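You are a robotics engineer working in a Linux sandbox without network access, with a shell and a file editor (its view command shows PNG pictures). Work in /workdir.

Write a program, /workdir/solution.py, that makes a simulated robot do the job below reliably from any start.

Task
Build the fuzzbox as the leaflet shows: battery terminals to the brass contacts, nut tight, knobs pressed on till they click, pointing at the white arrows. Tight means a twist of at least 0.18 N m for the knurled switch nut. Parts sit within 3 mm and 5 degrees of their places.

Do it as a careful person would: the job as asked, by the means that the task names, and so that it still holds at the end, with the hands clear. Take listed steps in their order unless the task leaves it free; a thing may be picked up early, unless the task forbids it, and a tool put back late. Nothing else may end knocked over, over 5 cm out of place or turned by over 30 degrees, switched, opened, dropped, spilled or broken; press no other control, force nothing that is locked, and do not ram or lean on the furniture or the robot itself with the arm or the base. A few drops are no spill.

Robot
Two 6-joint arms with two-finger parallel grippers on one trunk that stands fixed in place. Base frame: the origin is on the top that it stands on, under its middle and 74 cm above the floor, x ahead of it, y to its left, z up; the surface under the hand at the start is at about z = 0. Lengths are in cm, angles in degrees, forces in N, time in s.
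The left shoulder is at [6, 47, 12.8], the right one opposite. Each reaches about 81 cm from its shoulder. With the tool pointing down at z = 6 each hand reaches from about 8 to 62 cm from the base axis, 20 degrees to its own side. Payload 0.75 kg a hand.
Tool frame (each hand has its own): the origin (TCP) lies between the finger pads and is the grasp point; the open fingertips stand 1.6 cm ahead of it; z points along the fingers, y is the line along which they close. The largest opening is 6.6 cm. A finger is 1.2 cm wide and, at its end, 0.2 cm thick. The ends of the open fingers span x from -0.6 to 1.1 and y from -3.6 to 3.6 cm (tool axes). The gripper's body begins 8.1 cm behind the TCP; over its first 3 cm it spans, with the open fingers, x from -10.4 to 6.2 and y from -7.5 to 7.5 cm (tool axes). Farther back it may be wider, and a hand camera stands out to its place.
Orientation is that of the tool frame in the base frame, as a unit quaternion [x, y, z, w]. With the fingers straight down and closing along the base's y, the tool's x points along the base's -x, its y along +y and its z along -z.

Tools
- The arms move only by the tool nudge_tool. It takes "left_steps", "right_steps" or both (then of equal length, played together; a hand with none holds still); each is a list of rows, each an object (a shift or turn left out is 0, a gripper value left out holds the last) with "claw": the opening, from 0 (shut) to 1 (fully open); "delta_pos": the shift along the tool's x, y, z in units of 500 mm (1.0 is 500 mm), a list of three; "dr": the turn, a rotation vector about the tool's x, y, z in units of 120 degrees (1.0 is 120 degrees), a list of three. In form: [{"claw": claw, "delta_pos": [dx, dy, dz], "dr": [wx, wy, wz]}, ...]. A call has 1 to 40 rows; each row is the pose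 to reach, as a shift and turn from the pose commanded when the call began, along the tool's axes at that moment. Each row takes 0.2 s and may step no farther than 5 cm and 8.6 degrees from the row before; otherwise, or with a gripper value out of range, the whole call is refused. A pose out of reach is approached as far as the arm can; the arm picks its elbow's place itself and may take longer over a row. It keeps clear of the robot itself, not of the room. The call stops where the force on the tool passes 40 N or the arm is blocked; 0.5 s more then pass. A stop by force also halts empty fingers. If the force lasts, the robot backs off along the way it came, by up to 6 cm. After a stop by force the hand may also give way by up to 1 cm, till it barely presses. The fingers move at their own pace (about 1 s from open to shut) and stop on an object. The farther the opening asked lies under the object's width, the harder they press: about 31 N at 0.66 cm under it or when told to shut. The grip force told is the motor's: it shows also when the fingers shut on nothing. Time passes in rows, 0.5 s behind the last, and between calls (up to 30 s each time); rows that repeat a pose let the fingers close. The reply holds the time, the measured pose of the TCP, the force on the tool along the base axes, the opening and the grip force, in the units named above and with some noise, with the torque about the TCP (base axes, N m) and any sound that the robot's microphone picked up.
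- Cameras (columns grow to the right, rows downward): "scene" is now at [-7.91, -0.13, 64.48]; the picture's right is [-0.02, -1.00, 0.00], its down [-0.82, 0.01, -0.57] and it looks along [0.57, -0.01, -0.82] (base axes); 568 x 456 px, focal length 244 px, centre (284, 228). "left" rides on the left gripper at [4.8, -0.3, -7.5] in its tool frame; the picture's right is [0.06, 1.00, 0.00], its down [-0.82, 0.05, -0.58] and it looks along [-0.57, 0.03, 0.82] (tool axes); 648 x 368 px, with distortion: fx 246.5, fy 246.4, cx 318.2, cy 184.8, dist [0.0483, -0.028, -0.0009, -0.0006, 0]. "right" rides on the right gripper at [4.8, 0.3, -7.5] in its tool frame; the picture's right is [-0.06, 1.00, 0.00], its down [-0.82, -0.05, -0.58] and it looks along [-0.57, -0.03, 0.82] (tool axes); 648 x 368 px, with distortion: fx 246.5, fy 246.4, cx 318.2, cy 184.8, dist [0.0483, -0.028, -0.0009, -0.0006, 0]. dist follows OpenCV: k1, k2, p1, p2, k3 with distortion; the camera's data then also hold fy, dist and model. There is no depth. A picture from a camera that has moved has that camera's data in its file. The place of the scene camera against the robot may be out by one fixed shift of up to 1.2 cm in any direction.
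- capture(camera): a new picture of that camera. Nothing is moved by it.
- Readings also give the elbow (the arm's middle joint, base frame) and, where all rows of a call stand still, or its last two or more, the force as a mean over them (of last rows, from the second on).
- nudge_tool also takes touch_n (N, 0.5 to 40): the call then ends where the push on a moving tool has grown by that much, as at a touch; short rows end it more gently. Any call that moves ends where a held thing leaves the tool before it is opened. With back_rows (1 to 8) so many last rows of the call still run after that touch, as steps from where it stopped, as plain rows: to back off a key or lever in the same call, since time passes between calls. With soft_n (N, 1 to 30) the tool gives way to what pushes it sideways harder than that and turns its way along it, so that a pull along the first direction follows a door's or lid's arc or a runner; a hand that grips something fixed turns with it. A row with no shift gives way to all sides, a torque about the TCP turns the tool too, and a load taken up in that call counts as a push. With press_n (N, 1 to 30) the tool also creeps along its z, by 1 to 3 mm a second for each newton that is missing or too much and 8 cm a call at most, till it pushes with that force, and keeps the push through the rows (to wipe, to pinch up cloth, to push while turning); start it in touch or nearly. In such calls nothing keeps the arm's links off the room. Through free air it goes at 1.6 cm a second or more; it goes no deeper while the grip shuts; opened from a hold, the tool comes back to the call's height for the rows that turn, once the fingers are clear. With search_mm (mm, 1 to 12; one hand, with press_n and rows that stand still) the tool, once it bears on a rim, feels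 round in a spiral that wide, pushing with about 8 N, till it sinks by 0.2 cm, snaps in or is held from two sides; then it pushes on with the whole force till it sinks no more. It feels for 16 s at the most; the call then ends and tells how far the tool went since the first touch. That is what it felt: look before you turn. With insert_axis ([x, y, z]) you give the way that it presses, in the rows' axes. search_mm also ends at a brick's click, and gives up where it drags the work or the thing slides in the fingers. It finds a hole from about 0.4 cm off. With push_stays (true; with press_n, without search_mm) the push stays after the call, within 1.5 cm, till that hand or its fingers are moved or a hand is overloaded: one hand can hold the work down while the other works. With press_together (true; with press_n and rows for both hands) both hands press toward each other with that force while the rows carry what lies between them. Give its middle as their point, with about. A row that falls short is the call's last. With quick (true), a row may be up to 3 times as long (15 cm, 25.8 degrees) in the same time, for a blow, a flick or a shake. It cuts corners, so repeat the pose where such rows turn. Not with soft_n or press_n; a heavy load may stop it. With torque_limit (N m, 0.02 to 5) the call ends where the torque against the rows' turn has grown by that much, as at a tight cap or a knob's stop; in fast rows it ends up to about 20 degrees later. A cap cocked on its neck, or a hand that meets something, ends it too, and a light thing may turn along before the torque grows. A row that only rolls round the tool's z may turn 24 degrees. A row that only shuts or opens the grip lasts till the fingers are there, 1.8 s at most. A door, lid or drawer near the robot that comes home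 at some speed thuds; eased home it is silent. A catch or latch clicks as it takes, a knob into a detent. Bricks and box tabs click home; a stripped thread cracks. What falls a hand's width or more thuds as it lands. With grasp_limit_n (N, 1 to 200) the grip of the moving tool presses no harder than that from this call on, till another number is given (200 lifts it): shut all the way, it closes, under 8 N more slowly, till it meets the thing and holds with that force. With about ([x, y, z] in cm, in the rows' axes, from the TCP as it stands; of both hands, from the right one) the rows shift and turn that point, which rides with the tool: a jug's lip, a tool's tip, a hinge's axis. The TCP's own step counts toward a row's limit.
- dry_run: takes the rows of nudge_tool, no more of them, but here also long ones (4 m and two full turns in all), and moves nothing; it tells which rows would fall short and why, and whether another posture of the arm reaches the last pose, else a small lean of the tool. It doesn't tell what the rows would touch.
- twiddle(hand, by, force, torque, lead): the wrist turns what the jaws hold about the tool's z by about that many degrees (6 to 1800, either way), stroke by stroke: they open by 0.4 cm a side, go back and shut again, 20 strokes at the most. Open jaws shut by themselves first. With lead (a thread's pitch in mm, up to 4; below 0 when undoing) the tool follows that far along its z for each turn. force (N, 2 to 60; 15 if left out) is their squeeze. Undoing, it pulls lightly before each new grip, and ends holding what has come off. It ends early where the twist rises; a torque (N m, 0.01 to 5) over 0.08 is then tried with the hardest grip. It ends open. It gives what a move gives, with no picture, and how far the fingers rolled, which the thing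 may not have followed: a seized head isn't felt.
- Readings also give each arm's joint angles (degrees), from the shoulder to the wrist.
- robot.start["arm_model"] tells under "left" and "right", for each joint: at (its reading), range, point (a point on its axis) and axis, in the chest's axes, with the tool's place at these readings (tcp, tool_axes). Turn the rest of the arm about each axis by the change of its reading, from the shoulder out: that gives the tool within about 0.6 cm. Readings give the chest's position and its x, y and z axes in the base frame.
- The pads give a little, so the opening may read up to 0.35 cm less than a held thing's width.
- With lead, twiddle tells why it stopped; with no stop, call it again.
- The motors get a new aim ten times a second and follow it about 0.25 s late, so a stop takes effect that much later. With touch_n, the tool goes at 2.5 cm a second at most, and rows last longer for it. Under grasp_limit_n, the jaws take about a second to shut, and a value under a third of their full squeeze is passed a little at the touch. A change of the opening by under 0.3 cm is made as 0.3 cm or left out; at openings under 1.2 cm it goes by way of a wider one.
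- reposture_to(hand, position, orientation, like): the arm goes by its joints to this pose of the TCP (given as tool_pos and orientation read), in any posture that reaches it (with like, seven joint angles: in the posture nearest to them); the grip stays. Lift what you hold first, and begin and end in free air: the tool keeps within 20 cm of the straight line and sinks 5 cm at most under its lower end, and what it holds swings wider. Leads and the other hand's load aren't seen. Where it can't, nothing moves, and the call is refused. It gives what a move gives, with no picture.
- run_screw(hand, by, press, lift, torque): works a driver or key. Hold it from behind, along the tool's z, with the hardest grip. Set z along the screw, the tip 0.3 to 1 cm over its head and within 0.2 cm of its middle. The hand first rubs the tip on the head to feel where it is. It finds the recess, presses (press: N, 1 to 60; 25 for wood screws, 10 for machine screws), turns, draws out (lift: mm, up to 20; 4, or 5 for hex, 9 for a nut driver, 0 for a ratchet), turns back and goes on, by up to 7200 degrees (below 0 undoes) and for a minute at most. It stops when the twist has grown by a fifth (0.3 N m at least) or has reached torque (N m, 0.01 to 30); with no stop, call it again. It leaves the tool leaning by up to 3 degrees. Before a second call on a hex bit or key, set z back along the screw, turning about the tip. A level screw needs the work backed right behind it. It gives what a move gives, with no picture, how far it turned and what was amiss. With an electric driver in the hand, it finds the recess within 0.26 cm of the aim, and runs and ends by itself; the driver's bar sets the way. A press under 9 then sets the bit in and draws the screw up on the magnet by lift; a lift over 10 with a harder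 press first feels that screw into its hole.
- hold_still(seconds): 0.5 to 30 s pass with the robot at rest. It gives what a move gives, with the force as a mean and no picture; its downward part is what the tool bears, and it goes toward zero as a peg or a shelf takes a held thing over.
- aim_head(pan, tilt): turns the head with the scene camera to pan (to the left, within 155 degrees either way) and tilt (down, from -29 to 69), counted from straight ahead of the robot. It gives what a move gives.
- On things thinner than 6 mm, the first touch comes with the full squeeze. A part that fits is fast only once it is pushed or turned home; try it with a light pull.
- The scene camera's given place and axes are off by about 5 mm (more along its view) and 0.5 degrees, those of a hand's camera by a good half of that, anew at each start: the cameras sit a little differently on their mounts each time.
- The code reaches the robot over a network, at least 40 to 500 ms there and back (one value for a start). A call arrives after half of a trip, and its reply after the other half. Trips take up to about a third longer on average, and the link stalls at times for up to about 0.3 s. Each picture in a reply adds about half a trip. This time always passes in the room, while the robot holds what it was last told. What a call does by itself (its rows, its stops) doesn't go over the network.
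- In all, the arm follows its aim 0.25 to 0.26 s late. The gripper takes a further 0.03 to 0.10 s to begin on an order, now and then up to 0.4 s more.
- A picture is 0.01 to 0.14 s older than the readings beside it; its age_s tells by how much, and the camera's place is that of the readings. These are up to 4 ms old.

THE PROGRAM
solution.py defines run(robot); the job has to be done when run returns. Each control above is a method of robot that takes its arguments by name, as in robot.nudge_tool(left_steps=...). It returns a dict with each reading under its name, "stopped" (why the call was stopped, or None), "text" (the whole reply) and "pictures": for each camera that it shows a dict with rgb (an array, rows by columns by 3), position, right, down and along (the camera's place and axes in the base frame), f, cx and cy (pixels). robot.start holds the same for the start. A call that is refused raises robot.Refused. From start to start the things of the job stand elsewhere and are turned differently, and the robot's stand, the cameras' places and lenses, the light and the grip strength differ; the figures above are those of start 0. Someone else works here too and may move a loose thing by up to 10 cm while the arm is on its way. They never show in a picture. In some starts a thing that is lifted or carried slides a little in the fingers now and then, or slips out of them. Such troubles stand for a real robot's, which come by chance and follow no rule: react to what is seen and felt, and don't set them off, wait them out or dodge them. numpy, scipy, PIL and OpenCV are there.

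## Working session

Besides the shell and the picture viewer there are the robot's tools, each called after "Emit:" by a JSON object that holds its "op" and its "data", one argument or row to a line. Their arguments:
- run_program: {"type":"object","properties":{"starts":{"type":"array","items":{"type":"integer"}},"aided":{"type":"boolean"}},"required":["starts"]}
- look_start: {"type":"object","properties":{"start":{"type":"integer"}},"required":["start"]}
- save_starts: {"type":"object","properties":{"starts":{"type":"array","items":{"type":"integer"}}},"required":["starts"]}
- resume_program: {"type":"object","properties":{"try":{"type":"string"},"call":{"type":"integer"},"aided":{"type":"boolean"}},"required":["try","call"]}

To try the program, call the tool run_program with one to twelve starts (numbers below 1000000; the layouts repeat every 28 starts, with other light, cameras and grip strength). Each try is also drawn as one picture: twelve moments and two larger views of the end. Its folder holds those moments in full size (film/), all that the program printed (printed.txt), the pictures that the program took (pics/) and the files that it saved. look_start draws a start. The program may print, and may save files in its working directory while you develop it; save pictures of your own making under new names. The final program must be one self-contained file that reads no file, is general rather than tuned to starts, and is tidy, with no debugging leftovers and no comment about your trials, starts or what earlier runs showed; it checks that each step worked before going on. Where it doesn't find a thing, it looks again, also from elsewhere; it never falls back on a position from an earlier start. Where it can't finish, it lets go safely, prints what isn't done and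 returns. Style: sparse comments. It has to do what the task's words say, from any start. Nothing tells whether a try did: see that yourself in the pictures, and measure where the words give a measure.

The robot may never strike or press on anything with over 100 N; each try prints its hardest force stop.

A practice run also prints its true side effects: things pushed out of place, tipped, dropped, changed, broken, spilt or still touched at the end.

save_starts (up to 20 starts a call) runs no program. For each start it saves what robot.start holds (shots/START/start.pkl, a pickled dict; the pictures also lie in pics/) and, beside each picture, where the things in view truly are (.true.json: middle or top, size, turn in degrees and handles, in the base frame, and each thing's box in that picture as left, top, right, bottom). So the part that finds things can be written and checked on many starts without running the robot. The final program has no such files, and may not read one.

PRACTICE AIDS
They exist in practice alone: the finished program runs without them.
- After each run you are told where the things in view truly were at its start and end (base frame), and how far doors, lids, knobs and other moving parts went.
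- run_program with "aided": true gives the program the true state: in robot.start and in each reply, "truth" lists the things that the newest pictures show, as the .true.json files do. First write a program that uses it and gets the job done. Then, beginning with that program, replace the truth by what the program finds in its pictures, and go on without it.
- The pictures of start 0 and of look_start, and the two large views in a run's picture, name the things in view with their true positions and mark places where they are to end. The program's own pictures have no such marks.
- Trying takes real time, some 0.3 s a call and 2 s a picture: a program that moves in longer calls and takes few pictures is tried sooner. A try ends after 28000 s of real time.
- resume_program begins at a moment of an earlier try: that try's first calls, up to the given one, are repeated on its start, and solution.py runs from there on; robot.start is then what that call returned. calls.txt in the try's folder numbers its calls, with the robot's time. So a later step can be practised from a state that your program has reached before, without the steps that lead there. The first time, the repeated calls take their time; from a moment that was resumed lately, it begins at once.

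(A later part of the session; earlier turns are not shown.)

Emit:
{"op": "run_program", "data": {
  "starts": [12,13,14,15,16,17,18,19,20,21,22,23]
}}

```text
start 12: the program ran to its end; ended at 1157 s after 515 calls; force stops 0; side effects: none; picture: runs/051_start12/film.png
truly, at the start (base frame, cm): yellow pedal battery middle [41.5, 17.3, 2.0], turned 110.0 degrees; fuzz circuit board middle [26.5, -17.0, 3.6], turned -90.0 degrees; orange pedal cover middle [24.7, 19.1, 2.8], turned -169.0 degrees; knurled switch nut middle [38.5, 10.0, 1.7], turned -90.0 degrees; black pedal knob middle [40.9, -3.4, 2.0], turned 127.0 degrees; black pedal knob middle [38.8, -10.1, 2.0], turned 175.0 degrees; black pedal knob middle [40.3, -15.8, 2.0], turned -123.0 degrees; pedal base middle [27.5, 4.0, 4.1], turned -90.0 degrees; pedal parts board middle [34.0, 4.0, 1.1], turned -90.0 degrees; fuzzbox leaflet middle [59.3, 6.5, 13.3], turned -88.0 degrees
truly, at the end (base frame, cm): fuzz circuit board middle [27.1, 5.7, 5.0], turned -95.0 degrees; orange pedal cover middle [27.0, 3.8, 3.4], turned -95.0 degrees; knurled switch nut middle [26.5, -1.8, 5.7], turned -130.0 degrees; black pedal knob middle [27.4, 9.4, 6.1], turned -95.0 degrees; black pedal knob middle [27.1, 6.0, 6.1], turned -94.0 degrees; black pedal knob middle [26.8, 2.6, 6.1], turned -93.0 degrees; teal t-shirt middle [59.2, -34.8, 4.4], its own corners (two of the hem, then the upper outer ends) [[49.8, -35.6, 0.3], [60.2, -32.9, 0.2], [51.1, -47.6, 1.2], [52.3, -28.8, 0.1]], the middle of its top edge [70.2, -38.0, 0.5], 12% lying open; pedal base middle [27.0, 3.8, 4.1], turned -95.0 degrees; pedal parts board middle [34.0, 4.0, 1.1], turned -90.0 degrees; fuzzbox leaflet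 middle [59.3, 6.5, 13.3], turned -88.0 degrees
DROP battery 0.25 [30.11  8.85; injected: the held thing left ; the battery is not where it wa; the battery is not where it wa; the battery is not where it wa; TURN bat none; TURN nut l w2.8 0>0 t0>0 goal ; TURN bat none; TURN cov l w5.8 1>0 t1>0 goal ; the battery is not where it wa; the battery is not where it wa; TURN bat l w

start 13: the program ran to its end; ended at 708 s after 408 calls; force stops 0; side effects: none; picture: runs/051_start13/film.png
truly, at the start (base frame, cm): yellow pedal battery middle [38.4, 16.8, 2.0], turned 163.0 degrees; fuzz circuit board middle [21.5, -17.0, 3.6], turned -90.0 degrees; orange pedal cover middle [29.2, 26.7, 2.8], turned 175.0 degrees; knurled switch nut middle [29.6, 10.5, 1.7], turned 130.0 degrees; black pedal knob middle [35.8, -3.0, 2.0], turned 121.0 degrees; black pedal knob middle [32.5, -7.8, 2.0], turned -105.0 degrees; black pedal knob middle [37.6, -11.2, 2.0], turned 7.0 degrees; pedal base middle [22.5, 4.0, 4.1], turned -90.0 degrees; pedal parts board middle [29.0, 4.0, 1.1], turned -90.0 degrees; fuzzbox leaflet middle [53.8, 3.3, 13.3], turned -90.0 degrees
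truly, at the end (base frame, cm): orange pedal cover middle [21.8, 3.6, 3.4], turned -96.0 degrees; knurled switch nut middle [21.3, -1.9, 5.7], turned 20.0 degrees; black pedal knob middle [22.4, 9.2, 6.1], turned -95.0 degrees; black pedal knob middle [22.1, 5.8, 6.1], turned -96.0 degrees; black pedal knob middle [21.7, 2.4, 6.1], turned -96.0 degrees; teal t-shirt middle [54.2, -34.8, 4.4], its own corners (two of the hem, then the upper outer ends) [[44.8, -35.5, 0.3], [55.2, -32.9, 0.2], [46.1, -47.6, 1.2], [47.3, -28.8, 0.1]], the middle of its top edge [65.2, -38.0, 0.5], 12% lying open; pedal parts board middle [29.0, 4.0, 1.1], turned -90.0 degrees; pedal base middle [21.8, 3.7, 4.1], turned -96.0 degrees; fuzzbox leaflet middle [53.8, 3.3, 13.3], turned -90.0 degrees; rubber stamp middle [42.0, 77.0, 17.2], turned -90.0 degrees
the battery is not down in its; DROP circuit board 0.5 [26.41 ; injected: the held thing left ; the cover sits badly in the ha; DONE

start 14: the program ran to its end; ended at 600 s after 380 calls; force stops 0; side effects: none; picture: runs/051_start14/film.png
truly, at the start (base frame, cm): yellow pedal battery middle [36.7, 21.8, 2.0], turned -78.0 degrees; fuzz circuit board middle [26.5, -17.0, 3.6], turned -90.0 degrees; orange pedal cover middle [27.5, 24.5, 2.8], turned -94.0 degrees; knurled switch nut middle [37.8, 14.1, 1.7], turned 151.0 degrees; black pedal knob middle [43.2, -2.4, 2.0], turned -87.0 degrees; black pedal knob middle [36.6, -5.8, 2.0], turned 100.0 degrees; black pedal knob middle [43.5, -17.8, 2.0], turned -128.0 degrees; pedal base middle [27.5, 4.0, 4.1], turned -90.0 degrees; pedal parts board middle [34.0, 4.0, 1.1], turned -90.0 degrees; fuzzbox leaflet middle [59.8, -1.5, 13.3], turned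 -92.0 degrees
truly, at the end (base frame, cm): fuzz circuit board middle [27.3, 5.8, 5.0], turned -92.0 degrees; orange pedal cover middle [27.2, 4.0, 3.4], turned -92.0 degrees; knurled switch nut middle [27.0, -1.6, 5.7], turned 74.0 degrees; black pedal knob middle [27.5, 9.5, 6.1], turned -94.0 degrees; black pedal knob middle [27.3, 6.1, 6.1], turned -91.0 degrees; black pedal knob middle [27.2, 2.7, 6.1], turned -91.0 degrees; teal t-shirt middle [59.2, -34.8, 4.4], its own corners (two of the hem, then the upper outer ends) [[49.8, -35.6, 0.3], [60.2, -32.9, 0.2], [51.1, -47.6, 1.2], [52.3, -28.8, 0.1]], the middle of its top edge [70.2, -38.0, 0.5], 12% lying open; pedal base middle [27.2, 4.0, 4.1], turned -92.0 degrees; pedal parts board middle [34.0, 4.0, 1.1], turned -90.0 degrees
DROP cover 0.05 [28.1   4.04  ; injected: the held thing left ; DONE

start 15: the program ran to its end; ended at 2227 s after 1024 calls; force stops 0; side effects: none; picture: runs/051_start15/film.png
truly, at the start (base frame, cm): yellow pedal battery middle [41.2, 21.3, 2.0], turned 55.0 degrees; fuzz circuit board middle [26.5, -17.0, 3.6], turned -90.0 degrees; orange pedal cover middle [38.1, 30.6, 2.8], turned 14.0 degrees; knurled switch nut middle [40.5, 13.4, 1.7], turned 14.0 degrees; black pedal knob middle [43.1, -5.2, 2.0], turned 27.0 degrees; black pedal knob middle [37.5, -7.8, 2.0], turned -105.0 degrees; black pedal knob middle [41.6, -11.4, 2.0], turned 161.0 degrees; pedal base middle [27.5, 4.0, 4.1], turned -90.0 degrees; pedal parts board middle [34.0, 4.0, 1.1], turned -90.0 degrees; fuzzbox leaflet middle [60.4, 5.1, 13.3], turned -90.0 degrees; teal t-shirt middle [59.2, -34.8, 4.4], its own corners (two of the hem, then the upper outer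 ends) [[49.8, -35.6, 0.3], [60.2, -32.9, 0.2], [51.1, -47.6, 1.2], [52.3, -28.8, 0.1]], the middle of its top edge [70.2, -38.0, 0.5], 12% lying open
truly, at the end (base frame, cm): fuzz circuit board middle [27.3, 5.5, 5.0], turned -93.0 degrees; orange pedal cover middle [27.1, 3.5, 3.4], turned -93.0 degrees; knurled switch nut middle [26.7, -2.0, 5.7], turned 13.0 degrees; black pedal knob middle [43.1, -5.3, 2.0], turned 27.0 degrees; black pedal knob middle [37.5, -7.9, 2.0], turned -105.0 degrees; black pedal knob middle [41.6, -11.5, 2.0], turned 161.0 degrees; teal t-shirt middle [59.2, -34.8, 4.4], its own corners (two of the hem, then the upper outer ends) [[49.8, -35.6, 0.3], [60.2, -32.9, 0.2], [51.1, -47.6, 1.2], [52.3, -28.8, 0.1]], the middle of its top edge [70.2, -38.0, 0.5], 12% lying open; pedal base middle [27.1, 3.5, 4.1], turned -93.0 degrees; pedal parts board middle [34.0, 3.9, 1.1], turned -90.0 degrees
DROP nut 0.5 [30.57  1.32  8.3; injected: the held thing left ; stopped in row 6 (left hand): ; the nut doesn't take the threa; the nut doesn't take the threa; the nut doesn't take the threa; the nut doesn't take the threa; the nut doesn't take the threa; the nut doesn't take the threa; the nut doesn't take the threa; the nut do

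start 16: the program ran to its end; ended at 643 s after 406 calls; force stops 0; side effects: none; picture: runs/051_start16/film.png
truly, at the start (base frame, cm): yellow pedal battery middle [39.7, 28.5, 2.0], turned -114.0 degrees; fuzz circuit board middle [26.5, -17.0, 3.6], turned -90.0 degrees; orange pedal cover middle [18.7, 14.0, 2.5], turned 88.0 degrees; knurled switch nut middle [42.7, 17.2, 1.7], turned 163.0 degrees; black pedal knob middle [37.5, -2.0, 2.0], turned -65.0 degrees; black pedal knob middle [37.5, -7.8, 2.0], turned -105.0 degrees; black pedal knob middle [39.9, -13.2, 2.0], turned 26.0 degrees; pedal base middle [27.5, 4.0, 4.1], turned -90.0 degrees; pedal parts board middle [34.0, 4.0, 1.1], turned -90.0 degrees; fuzzbox leaflet middle [59.4, 1.2, 13.3], turned -90.0 degrees
truly, at the end (base frame, cm): fuzz circuit board middle [27.0, 5.8, 5.0], turned -95.0 degrees; orange pedal cover middle [26.8, 3.9, 3.4], turned -96.0 degrees; knurled switch nut middle [26.3, -1.7, 5.7], turned 105.0 degrees; black pedal knob middle [27.4, 9.5, 6.1], turned -95.0 degrees; black pedal knob middle [27.0, 6.1, 6.1], turned -96.0 degrees; black pedal knob middle [26.7, 2.8, 6.1], turned -96.0 degrees; teal t-shirt middle [59.2, -34.7, 4.4], its own corners (two of the hem, then the upper outer ends) [[49.8, -35.5, 0.3], [60.2, -32.9, 0.2], [51.1, -47.6, 1.2], [52.3, -28.8, 0.1]], the middle of its top edge [70.2, -37.9, 0.5], 12% lying open; pedal base middle [26.8, 3.9, 4.1], turned -96.0 degrees; pedal parts board middle [34.0, 4.0, 1.1], turned -90.0 degrees
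DROP knob 0.4 [30.64  5.98  7.; injected: the held thing left ; the pedal is not in sight; the pedal is not in sight; DONE

start 17: the program ran to its end; ended at 833 s after 451 calls; force stops 0; side effects: none; picture: runs/051_start17/film.png
truly, at the start (base frame, cm): yellow pedal battery middle [30.9, 22.1, 2.0], turned -120.0 degrees; fuzz circuit board middle [21.5, -17.0, 3.6], turned -90.0 degrees; orange pedal cover middle [22.5, 24.5, 2.8], turned -94.0 degrees; knurled switch nut middle [37.9, 13.5, 1.7], turned 105.0 degrees; black pedal knob middle [36.3, -3.1, 2.0], turned -72.0 degrees; black pedal knob middle [36.7, -10.5, 2.0], turned -87.0 degrees; black pedal knob middle [33.5, -16.4, 2.0], turned 104.0 degrees; pedal parts board middle [29.0, 4.0, 1.1], turned -90.0 degrees; pedal base middle [22.5, 4.0, 4.1], turned -90.0 degrees; fuzzbox leaflet middle [54.9, 3.9, 13.3], turned -91.0 degrees; teal t-shirt middle [54.2, -34.7, 4.4], its own corners (two of the hem, then the upper outer ends) [[44.8, -35.5, 0.3], [55.2, -32.9, 0.2], [46.1, -47.6, 1.2], [47.3, -28.8, 0.1]], the middle of its top edge [65.2, -37.9, 0.5], 12% lying open
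truly, at the end (base frame, cm): fuzz circuit board middle [22.2, 5.7, 5.0], turned -93.0 degrees; orange pedal cover middle [22.1, 3.8, 3.4], turned -94.0 degrees; knurled switch nut middle [21.8, -1.7, 5.7], turned 119.0 degrees; black pedal knob middle [26.9, 5.0, 2.0], turned -172.0 degrees; black pedal knob middle [22.4, 9.4, 6.1], turned -93.0 degrees; black pedal knob middle [22.2, 6.0, 6.1], turned -94.0 degrees; teal t-shirt middle [54.2, -34.7, 4.4], its own corners (two of the hem, then the upper outer ends) [[44.8, -35.5, 0.3], [55.2, -32.9, 0.2], [46.1, -47.6, 1.2], [47.3, -28.8, 0.1]], the middle of its top edge [65.2, -37.9, 0.5], 12% lying open; pedal parts board middle [29.0, 4.0, 1.1], turned -90.0 degrees; pedal base middle [22.1, 3.8, 4.1], turned -94.0 degrees; fuzzbox leaflet middle [54.9, 3.9, 13.3], turned -91.0 degrees; rubber stamp middle [42.0, 77.0, 17.2], turned -90.0 degrees
DROP knob 0.0 [22.35  9.48  7.; injected: the held thing left ; the knob is not where it was; the knob is not where it was; the knob is not where it was; the knob is not where it was; the knob is not where it was; the knob is not where it was; the knob is not where it was; the knob is not where it was; GAVEUP the knob is not whe

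start 18: the program ran to its end; ended at 640 s after 407 calls; force stops 0; side effects: none; picture: runs/051_start18/film.png
truly, at the start (base frame, cm): yellow pedal battery middle [37.1, 23.0, 2.0], turned 139.0 degrees; fuzz circuit board middle [21.5, -17.0, 3.6], turned -90.0 degrees; orange pedal cover middle [25.2, 25.7, 2.8], turned -95.0 degrees; knurled switch nut middle [33.9, 11.8, 1.7], turned -110.0 degrees; black pedal knob middle [36.0, -3.7, 2.0], turned 53.0 degrees; black pedal knob middle [32.5, -7.8, 2.0], turned -105.0 degrees; black pedal knob middle [38.0, -13.9, 2.0], turned 134.0 degrees; pedal parts board middle [29.0, 4.0, 1.1], turned -90.0 degrees; pedal base middle [22.5, 4.0, 4.1], turned -90.0 degrees; fuzzbox leaflet middle [54.7, 4.9, 13.3], turned -92.0 degrees; teal t-shirt middle [54.2, -34.8, 4.4], its own corners (two of the hem, then the upper outer ends) [[44.8, -35.5, 0.3], [55.2, -32.9, 0.2], [46.1, -47.6, 1.2], [47.3, -28.8, 0.1]], the middle of its top edge [65.2, -38.0, 0.5], 12% lying open
truly, at the end (base frame, cm): orange pedal cover middle [22.3, 3.8, 3.4], turned -92.0 degrees; knurled switch nut middle [22.1, -1.8, 5.7], turned 172.0 degrees; black pedal knob middle [22.5, 9.3, 6.1], turned -91.0 degrees; black pedal knob middle [22.4, 5.9, 6.1], turned -93.0 degrees; black pedal knob middle [22.3, 2.5, 6.1], turned -91.0 degrees; teal t-shirt middle [54.2, -34.8, 4.4], its own corners (two of the hem, then the upper outer ends) [[44.8, -35.5, 0.3], [55.2, -32.9, 0.2], [46.1, -47.6, 1.2], [47.3, -28.8, 0.1]], the middle of its top edge [65.2, -38.0, 0.5], 12% lying open; pedal parts board middle [29.0, 4.0, 1.1], turned -90.0 degrees; pedal base middle [22.3, 3.8, 4.1], turned -92.0 degrees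; fuzzbox leaflet middle [54.7, 4.9, 13.3], turned -92.0 degrees
DROP battery 0.8 [33.77 18.79 ; injected: the held thing left ; the right arm can't reach [22.; the right arm can't reach [22.; DONE

start 19: the program ran to its end; ended at 689 s after 365 calls; force stops 0; side effects: none; picture: runs/051_start19/film.png
truly, at the start (base frame, cm): yellow pedal battery middle [38.0, 16.0, 2.0], turned -108.0 degrees; fuzz circuit board middle [26.5, -17.0, 3.6], turned -90.0 degrees; orange pedal cover middle [31.5, 29.7, 2.8], turned 176.0 degrees; knurled switch nut middle [43.2, 13.6, 1.7], turned -5.0 degrees; black pedal knob middle [36.8, -3.2, 2.0], turned 125.0 degrees; black pedal knob middle [37.5, -7.8, 2.0], turned -105.0 degrees; black pedal knob middle [34.6, -16.4, 2.0], turned -16.0 degrees; pedal base middle [27.5, 4.0, 4.1], turned -90.0 degrees; pedal parts board middle [34.0, 4.0, 1.1], turned -90.0 degrees; fuzzbox leaflet middle [59.2, 7.5, 13.3], turned -90.0 degrees; teal t-shirt middle [59.2, -34.8, 4.4], its own corners (two of the hem, then the upper outer ends) [[49.8, -35.6, 0.3], [60.2, -32.9, 0.2], [51.1, -47.6, 1.2], [52.3, -28.8, 0.1]], the middle of its top edge [70.2, -38.0, 0.5], 12% lying open
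truly, at the end (base frame, cm): fuzz circuit board middle [27.3, 5.7, 5.0], turned -92.0 degrees; orange pedal cover middle [27.3, 3.8, 3.4], turned -93.0 degrees; knurled switch nut middle [27.0, -1.8, 5.7], turned 36.0 degrees; black pedal knob middle [27.4, 9.4, 6.1], turned -92.0 degrees; black pedal knob middle [27.3, 6.0, 6.1], turned -93.0 degrees; black pedal knob middle [27.1, 2.6, 6.1], turned -94.0 degrees; teal t-shirt middle [59.2, -34.8, 4.4], its own corners (two of the hem, then the upper outer ends) [[49.8, -35.6, 0.3], [60.2, -32.9, 0.2], [51.1, -47.6, 1.2], [52.3, -28.8, 0.1]], the middle of its top edge [70.2, -38.0, 0.5], 12% lying open; pedal base middle [27.2, 3.8, 4.1], turned -93.0 degrees; pedal parts board middle [34.0, 4.0, 1.1], turned -90.0 degrees; fuzzbox leaflet middle [59.2, 7.5, 13.3], turned -90.0 degrees
DROP circuit board 0.0 [27.4  ; injected: the held thing left ; TURN cir l w1.6 50>0 t50>0 goa; DONE

start 20: the program ran to its end; ended at 610 s after 374 calls; force stops 0; side effects: none; picture: runs/051_start20/film.png
truly, at the start (base frame, cm): yellow pedal battery middle [42.9, 24.5, 2.0], turned 22.0 degrees; fuzz circuit board middle [26.5, -17.0, 3.6], turned -90.0 degrees; orange pedal cover middle [29.7, 26.3, 2.8], turned -75.0 degrees; knurled switch nut middle [41.5, 15.4, 1.7], turned 118.0 degrees; black pedal knob middle [41.2, -3.2, 2.0], turned -26.0 degrees; black pedal knob middle [35.2, -7.4, 2.0], turned -7.0 degrees; black pedal knob middle [43.5, -15.4, 2.0], turned 123.0 degrees; pedal base middle [27.5, 4.0, 4.1], turned -90.0 degrees; pedal parts board middle [34.0, 4.0, 1.1], turned -90.0 degrees; fuzzbox leaflet middle [59.5, 1.6, 13.3], turned -89.0 degrees
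truly, at the end (base frame, cm): fuzz circuit board middle [27.1, 5.5, 5.0], turned -92.0 degrees; orange pedal cover middle [27.0, 3.6, 3.4], turned -92.0 degrees; knurled switch nut middle [26.9, -2.0, 5.7], turned 74.0 degrees; black pedal knob middle [27.2, 9.2, 6.1], turned -92.0 degrees; black pedal knob middle [27.1, 5.8, 6.1], turned -92.0 degrees; black pedal knob middle [27.0, 2.4, 6.1], turned -91.0 degrees; teal t-shirt middle [59.2, -34.7, 4.4], its own corners (two of the hem, then the upper outer ends) [[49.8, -35.5, 0.3], [60.2, -32.9, 0.2], [51.1, -47.6, 1.2], [52.3, -28.8, 0.1]], the middle of its top edge [70.2, -37.9, 0.5], 12% lying open; pedal base middle [27.0, 3.6, 4.1], turned -92.0 degrees; pedal parts board middle [34.0, 4.0, 1.1], turned -90.0 degrees
DROP cover 0.5 [23.69 13.06  8; injected: the held thing left ; DONE

start 21: the program ran to its end; ended at 400 s after 205 calls; force stops 0; side effects: none; picture: runs/051_start21/film.png
truly, at the start (base frame, cm): yellow pedal battery middle [42.9, 23.0, 2.0], turned 87.0 degrees; fuzz circuit board middle [26.5, -17.0, 3.6], turned -90.0 degrees; orange pedal cover middle [27.5, 24.5, 2.8], turned -94.0 degrees; knurled switch nut middle [40.4, 16.7, 1.7], turned 100.0 degrees; black pedal knob middle [37.5, -2.0, 2.0], turned -65.0 degrees; black pedal knob middle [35.9, -10.1, 2.0], turned 140.0 degrees; black pedal knob middle [38.1, -17.5, 2.0], turned 59.0 degrees; pedal base middle [27.5, 4.0, 4.1], turned -90.0 degrees; pedal parts board middle [34.0, 4.0, 1.1], turned -90.0 degrees; fuzzbox leaflet middle [60.7, 3.4, 13.3], turned -90.0 degrees; teal t-shirt middle [59.2, -34.8, 4.4], its own corners (two of the hem, then the upper outer ends) [[49.8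, -35.6, 0.3], [60.2, -32.9, 0.2], [51.1, -47.6, 1.2], [52.3, -28.8, 0.1]], the middle of its top edge [70.2, -38.0, 0.5], 12% lying open
truly, at the end (base frame, cm): fuzz circuit board middle [27.5, 6.0, 5.0], turned -90.0 degrees; orange pedal cover middle [27.5, 4.0, 3.4], turned -90.0 degrees; knurled switch nut middle [27.5, -1.6, 6.3], turned 120.0 degrees; black pedal knob middle [37.5, -2.0, 2.0], turned -65.0 degrees; black pedal knob middle [35.9, -10.1, 2.0], turned 140.0 degrees; black pedal knob middle [38.1, -17.5, 2.0], turned 59.0 degrees; pedal base middle [27.5, 4.0, 4.1], turned -90.0 degrees; teal t-shirt middle [59.2, -34.8, 4.4], its own corners (two of the hem, then the upper outer ends) [[49.8, -35.6, 0.3], [60.2, -32.9, 0.2], [51.1, -47.6, 1.2], [52.3, -28.8, 0.1]], the middle of its top edge [70.2, -38.0, 0.5], 12% lying open; pedal parts board middle [34.0, 4.0, 1.1], turned -90.0 degrees
the cover is not where it was; DROP nut 0.0 [27.44 -1.3   8.1; injected: the held thing left ; the nut is not where it was; the nut is not where it was; the nut is not where it was; the nut is not where it was; the nut is not where it was; the nut is not where it was; the nut is not where it was; GAVEUP the nut is not where it

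start 22: the program ran to its end; ended at 585 s after 373 calls; force stops 0; side effects: none; picture: runs/051_start22/film.png
truly, at the start (base frame, cm): yellow pedal battery middle [39.7, 29.5, 2.0], turned 72.0 degrees; fuzz circuit board middle [26.5, -17.0, 3.6], turned -90.0 degrees; orange pedal cover middle [29.1, 31.4, 2.8], turned 99.0 degrees; knurled switch nut middle [36.8, 20.0, 1.7], turned 88.0 degrees; black pedal knob middle [37.5, -2.0, 2.0], turned -65.0 degrees; black pedal knob middle [42.8, -7.8, 2.0], turned -158.0 degrees; black pedal knob middle [41.5, -12.5, 2.0], turned -64.0 degrees; pedal base middle [27.5, 4.0, 4.1], turned -90.0 degrees; pedal parts board middle [34.0, 4.0, 1.1], turned -90.0 degrees; fuzzbox leaflet middle [59.5, -0.4, 13.3], turned -89.0 degrees; teal t-shirt middle [59.2, -34.8, 4.4], its own corners (two of the hem, then the upper outer ends) [[49.8, -35.6, 0.3], [60.2, -32.9, 0.2], [51.1, -47.6, 1.2], [52.3, -28.8, 0.1]], the middle of its top edge [70.2, -38.0, 0.5], 12% lying open
truly, at the end (base frame, cm): fuzz circuit board middle [27.2, 5.7, 5.0], turned -93.0 degrees; orange pedal cover middle [27.2, 3.8, 3.4], turned -93.0 degrees; knurled switch nut middle [26.8, -1.8, 5.7], turned 1.0 degrees; black pedal knob middle [27.4, 9.4, 6.1], turned -95.0 degrees; black pedal knob middle [27.2, 6.0, 6.1], turned -92.0 degrees; black pedal knob middle [27.0, 2.6, 6.1], turned -93.0 degrees; teal t-shirt middle [59.2, -34.8, 4.4], its own corners (two of the hem, then the upper outer ends) [[49.8, -35.6, 0.3], [60.2, -32.9, 0.2], [51.1, -47.6, 1.2], [52.3, -28.8, 0.1]], the middle of its top edge [70.2, -38.0, 0.5], 12% lying open; pedal base middle [27.1, 3.8, 4.1], turned -93.0 degrees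; pedal parts board middle [34.0, 4.0, 1.1], turned -90.0 degrees
DROP cover 0.25 [20.51  5.91  ; injected: the held thing left ; the right arm can't reach [27.; DONE

start 23: the program ran to its end; ended at 768 s after 428 calls; force stops 0; side effects: none; picture: runs/051_start23/film.png
truly, at the start (base frame, cm): yellow pedal battery middle [43.4, 16.4, 2.0], turned 99.0 degrees; fuzz circuit board middle [26.5, -17.0, 3.6], turned -90.0 degrees; orange pedal cover middle [33.8, 31.9, 2.8], turned -121.0 degrees; knurled switch nut middle [38.5, 10.0, 1.7], turned -90.0 degrees; black pedal knob middle [37.5, -2.0, 2.0], turned -65.0 degrees; black pedal knob middle [36.5, -7.0, 2.0], turned 68.0 degrees; black pedal knob middle [39.8, -17.6, 2.0], turned -12.0 degrees; pedal base middle [27.5, 4.0, 4.1], turned -90.0 degrees; pedal parts board middle [34.0, 4.0, 1.1], turned -90.0 degrees; fuzzbox leaflet middle [59.6, 7.6, 13.3], turned -92.0 degrees
truly, at the end (base frame, cm): fuzz circuit board middle [26.9, 5.4, 5.0], turned -96.0 degrees; orange pedal cover middle [26.7, 3.5, 3.4], turned -96.0 degrees; knurled switch nut middle [26.1, -2.1, 5.7], turned -160.0 degrees; black pedal knob middle [27.3, 9.1, 6.1], turned -96.0 degrees; black pedal knob middle [27.0, 5.7, 6.1], turned -97.0 degrees; black pedal knob middle [26.6, 2.3, 6.1], turned -96.0 degrees; teal t-shirt middle [59.2, -34.8, 4.4], its own corners (two of the hem, then the upper outer ends) [[49.8, -35.6, 0.3], [60.2, -32.9, 0.2], [51.1, -47.6, 1.2], [52.3, -28.8, 0.1]], the middle of its top edge [70.2, -38.0, 0.5], 12% lying open; pedal base middle [26.7, 3.5, 4.1], turned -96.0 degrees; pedal parts board middle [34.0, 4.0, 1.1], turned -90.0 degrees; fuzzbox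 leaflet middle [59.6, 7.6, 13.3], turned -92.0 degrees
stopped in row 10 (right hand); the circuit board has slipped ; DROP circuit board 0.22 [20.9 ; injected: the held thing left ; DONE
```

```bash
cd /workdir; grep -H "^MISS battery" runs/051_*/dev.txt | awk -F'[][]' '{split($2,a," "); printf "%s ",a[3]; if(NR%2==0) printf "| "}'; echo; grep -B7 -m1 "can't reach" runs/051_start22/dev.txt | cut -c1-170; grep -B5 "can't reach" runs/051_start18/dev.txt | cut -c1-170; grep -B5 -m1 "not down" runs/051_start13/dev.txt | cut -c1-170; grep -B7 -m1 "not in sight" runs/051_start16/dev.txt | cut -c1-170
```

```text
0.5 0.27 | 0.52 0.12 | 0.35 0.24 | 0.35 0.16 | 0.44 0.26 | 0.33 0.23 | 0.56 0.23 | 0.28 0.23 | 0.37 0.18 | 0.55 0.27 | 0.51 0.24 | 0.39 0.21 | 
[308] t=498.8 Rt [27.17  5.84  8.48] y-123 err [-0.01 -0.01 -0.59] [-0.8  0.3  0. ] f [3.  5.8 2.1] w 1.85 off [ 0.04 -0.02  0.14 -0.21 -0.8   0.02]  
[309] t=500.0 Rt [27.17  5.84  8.3 ] y-123 err [-0.07 -0.09 -0.56] [-0.9  0.3  0. ] f [2.8 6.6 7.7] w 1.85 off [ 0.14 -0.08 -0.01 -0.25 -0.96  0.04]  
  [310] right knob ok  n=44 sh=0.98 su=2.0 [-0.05  0.05 -0.    2.96  3.61 -0.66]
  hold knob pad at [-0.22  0.16  0.49] up [-0.15 -0.05 -0.99]
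  [310] right cover ok  n=115 sh=0.97 su=0.8 [-0.01 -0.02 -0.02 -0.02 -0.15  0.06]
LOWER knob True off [ 0.1  -0.01 -0.    2.83  2.66 -2.97]
[310] t=0.0 Rt [27.11  5.78  7.76] y-120 err [-0.  0.  0.] [-0.  0. -3.] f [2.8 6.6 7.7] w 1.85 off [ 0.1  -0.01 -0.    2.83  2.66 -2.97]  
trouble: the right arm can't reach [27.  6.  8.]
  hold knob pad at [-0.06  0.04  0.22] up [-0.04 -0.01 -1.  ]
[339] t=541.3 R  [22.1   2.4  10.54] y-124 err [0.09 0.08 0.3 ] [ 0.  -0.1 -0.2] f [-2.3 -8.5 -1.7] w 1.88 off [-0.08  0.1   3.33  0.11  0.02 -0.15]  
  [340] right knob ok  n=37 sh=1.00 su=4.1 [  0.     0.01  -0.09   1.93   2.14 -12.24]
  hold knob pad at [-0.13  0.06  0.3 ] up [-0.09 -0.03 -1.  ]
  [340] right cover ok  n=121 sh=0.77 su=0.5 [ 0.04 -0.02 -0.01 -0.   -0.06  0.13]
trouble: the right arm can't reach [22.  2. 11.]
--
[373] t=590.3 Rt [22.2   2.47  7.52] y-119 err [-0.02 -0.05  0.06] [ 0.  -0.1 -0. ] f [ 0.5 -0.1  1.4] w 1.82 off [ 0.06  0.    0.08  2.6   3.48 -0.02]  
  [374] right knob ok  n=40 sh=0.98 su=0.6 [-0.01  0.02  0.03  0.3  -0.21  0.3 ]
  hold knob pad at [-0.21  0.11  0.18] up [-0.15 -0.05 -0.99]
  [374] right cover ok  n=108 sh=0.76 su=0.8 [ 0.04  0.   -0.02  0.02 -0.05  0.  ]
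[374] t=0.0 Rt [22.2   2.47  7.52] y-117 err [-0.03 -0.03  0.08] [ 0.1 -0.1 -1.5] f [ 0.5 -0.1  1.4] w 1.82 off [ 0.01  0.03  0.12  2.93  3.28 -1.48]  
trouble: the right arm can't reach [22.  2.  8.]
[59] t=108.0 Lt [22.51  6.09  4.96] y-90 err [-0.01 -0.03  0.1 ] [-0.  -0.1 -0. ] f [0.2 2.  9.7] w 0.0   
[60] t=110.5 Lt [22.51  6.09  4.96] y-90 err [ 0.   -0.03  0.1 ] [-0.3  0.3  0.3] f [-1.3  1.8 10.5] w 0.0   
[61] t=111.9 L  [22.51  6.09  8.46] y-90 err [-0.03  0.   -0.11] [0.  0.3 0.2] f [ 0.  -0.6 -2.7] w 3.91   
  [62] left base ok  n=294 sh=0.92 su=0.5 [-0.02 -0.01 -0.02  0.    0.08  0.06]
  [62] left battery ok  n=99 sh=0.94 su=1.4 [-0.08  0.    0.32 -0.53  0.59 -0.12]
trouble: the battery is not down in its tray
[264] t=442.8 Ls [27.88  9.33  9.7 ] y-50 err [ 0.07  0.02 -0.17] [0.2 0.  0.1] f [ 0.2 -0.5  1.6] w 1.93 off [-0.04  0.07  2.05 -0.03  0.19  0.12]  
  [265] left knob ok  n=31 sh=0.84 su=0.1 [-0.   -0.   -0.01 -0.22  0.15  0.17]
  hold knob pad at [-0.18 -0.17  0.27] up [-0.04 -0.01 -1.  ]
  [265] left cover BAD n=21 sh=0.95 su=0.6 [ 0.03 -0.01  0.04  0.03 -0.05 -0.09]
  [265] left cover BAD n=22 sh=0.96 su=0.6 [ 0.03 -0.01  0.04  0.03 -0.05 -0.11]
  [265] left cover BAD n=23 sh=1.00 su=0.3 [ 0.03 -0.01  0.02  0.02 -0.02 -0.38]
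  [265] left cover BAD n=23 sh=1.00 su=0.2 [ 0.03 -0.01  0.02  0.02 -0.02 -0.4 ]
trouble: the pedal is not in sight
```

```bash
cd /workdir && awk '/^DROP/{p=1} p' runs/051_start15/dev.txt | grep -vE "^  \[" | sed -E 's/ t=[0-9.]+//; s/err.*\] f/f/' | cut -c1-150 | grep -E "trouble|roll|MISS|CHECK|turned|EXAM|LOWER" | head -44
```

```text
trouble: injected: the held thing left the tool
trouble: stopped in row 6 (left hand): the held thing left the tool; the commanded pose is now the measured one
LOWER nut True off [ 0.01 -0.01 -0.74 -1.28 -0.79 -1.16]
MISS nut [ 0.05  0.01 -0.67 -0.49  0.26 -1.16]
CHECKPOINT nut call 181 base [27.07  4.34  1.41] -89.6
[194] R roll -150 -> 149 tw 0.0 w 3.99 z 7.81 f [ 1.4  2.2 -0.9]  
[199] R roll 300 -> -149 tw 0.04 w 2.67 z 7.53 f [-0.6  0.3  5.7]  
[201] R roll -300 -> 150 tw 0.01 w 3.97 z 7.78 f [-1.9 -2.2 -0.3]  
[206] R roll 300 -> -149 tw 0.09 w 2.49 z 7.41 f [ 0.9 -2.8  4.8]  
[208] R roll -300 -> 149 tw 0.0 w 3.99 z 7.57 f [-0.9 -3.8 -1.3]  
[212] R roll 300 -> -150 tw 0.07 w 2.64 z 7.55 f [ 0.6 -0.6  5.7]  
[214] R roll -300 -> 150 tw 0.0 w 4.04 z 7.85 f [-1.6 -3.8 -1.4]  
[219] R roll 300 -> -149 tw 0.05 w 2.49 z 7.44 f [-2.  -4.3  2.4]  
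[221] R roll -300 -> 150 tw 0.0 w 3.99 z 7.67 f [-0.1  0.1  0.2]  
[225] R roll 300 -> -149 tw 0.03 w 2.64 z 7.70 f [ 0.1 -3.1 -0.1]  
[227] R roll -300 -> 149 tw 0.01 w 4.04 z 8.10 f [1.2 1.8 0.4]  
[232] R roll 300 -> -149 tw 0.02 w 2.66 z 7.50 f [ 0.2 -0.4  0.7]  
[234] R roll -300 -> 150 tw 0.01 w 3.96 z 7.67 f [-0.1  0.  -0.9]  
[238] R roll 300 -> -149 tw 0.03 w 2.49 z 7.41 f [-0.4  0.6 -0.3]  
[240] R roll -300 -> 149 tw 0.01 w 3.99 z 7.66 f [ 0.   1.1 -0.2]  
[244] R roll 300 -> -150 tw 0.02 w 2.66 z 7.37 f [-0.1 -2.2 -0.4]  
[246] R roll -300 -> 149 tw 0.01 w 3.96 z 7.45 f [-1.9 -1.8 -1.6]  
[250] R roll 300 -> -150 tw 0.02 w 2.66 z 7.25 f [-0.2 -0.9 -0.3]  
[252] R roll -300 -> 149 tw 0.03 w 3.96 z 7.40 f [-2.2 -5.  -1.6]  
[257] R roll 300 -> -150 tw -0.02 w 2.49 z 7.52 f [-1.6 -3.9  0.6]  
[259] R roll -300 -> 149 tw -0.02 w 3.99 z 7.68 f [0.3 0.8 0.2]  
[266] R roll 300 -> -150 tw -0.01 w 2.67 z 7.24 f [-2.1 -3.7 -0.2]  
[268] R roll -300 -> 149 tw 0.03 w 3.97 z 7.39 f [1.  1.6 0.5]  
[271] R roll 300 -> -150 tw -0.03 w 2.49 z 7.56 f [1.6 1.4 0.3]  
[273] R roll -301 -> 149 tw 0.01 w 3.99 z 7.63 f [-0.4 -1.1 -1.8]  
[277] R roll 300 -> -150 tw 0.04 w 2.64 z 7.35 f [2.1 1.8 0.5]  
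[279] R roll -300 -> 149 tw 0.0 w 4.04 z 7.43 f [1.8 4.5 0.5]  
[283] R roll 300 -> -150 tw 0.02 w 2.67 z 7.67 f [0.8 1.9 1.2]  
[285] R roll -300 -> 149 tw -0.03 w 3.97 z 7.77 f [-2.  -2.8 -2.7]  
[289] R roll 300 -> -150 tw 0.01 w 2.49 z 7.51 f [-0.1  1.2 -0.5]  
trouble: the nut doesn't take the thread
[305] R roll -150 -> 149 tw 0.01 w 3.89 z 7.89 f [-0.9 -2.  -1. ]  
[309] R roll 300 -> -150 tw 0.04 w 2.67 z 7.42 f [2.4 3.2 1.3]  
[311] R roll -300 -> 150 tw 0.0 w 3.97 z 7.52 f [-1.5 -2.1 -1.1]  
[316] R roll 300 -> -150 tw 0.01 w 2.64 z 7.40 f [-0.4 -0.8  0. ]  
[318] R roll -300 -> 149 tw -0.02 w 4.04 z 7.45 f [-0.1  1.1  0.1]  
[322] R roll 300 -> -150 tw -0.01 w 2.49 z 7.40 f [-0.6 -2.3  0. ]  
[324] R roll -300 -> 150 tw 0.0 w 3.99 z 7.48 f [-0.8 -0.1 -0.5]  
[329] R roll 300 -> -150 tw 0.0 w 2.64 z 7.40 f [ 1.   0.9 -0.4]  
```

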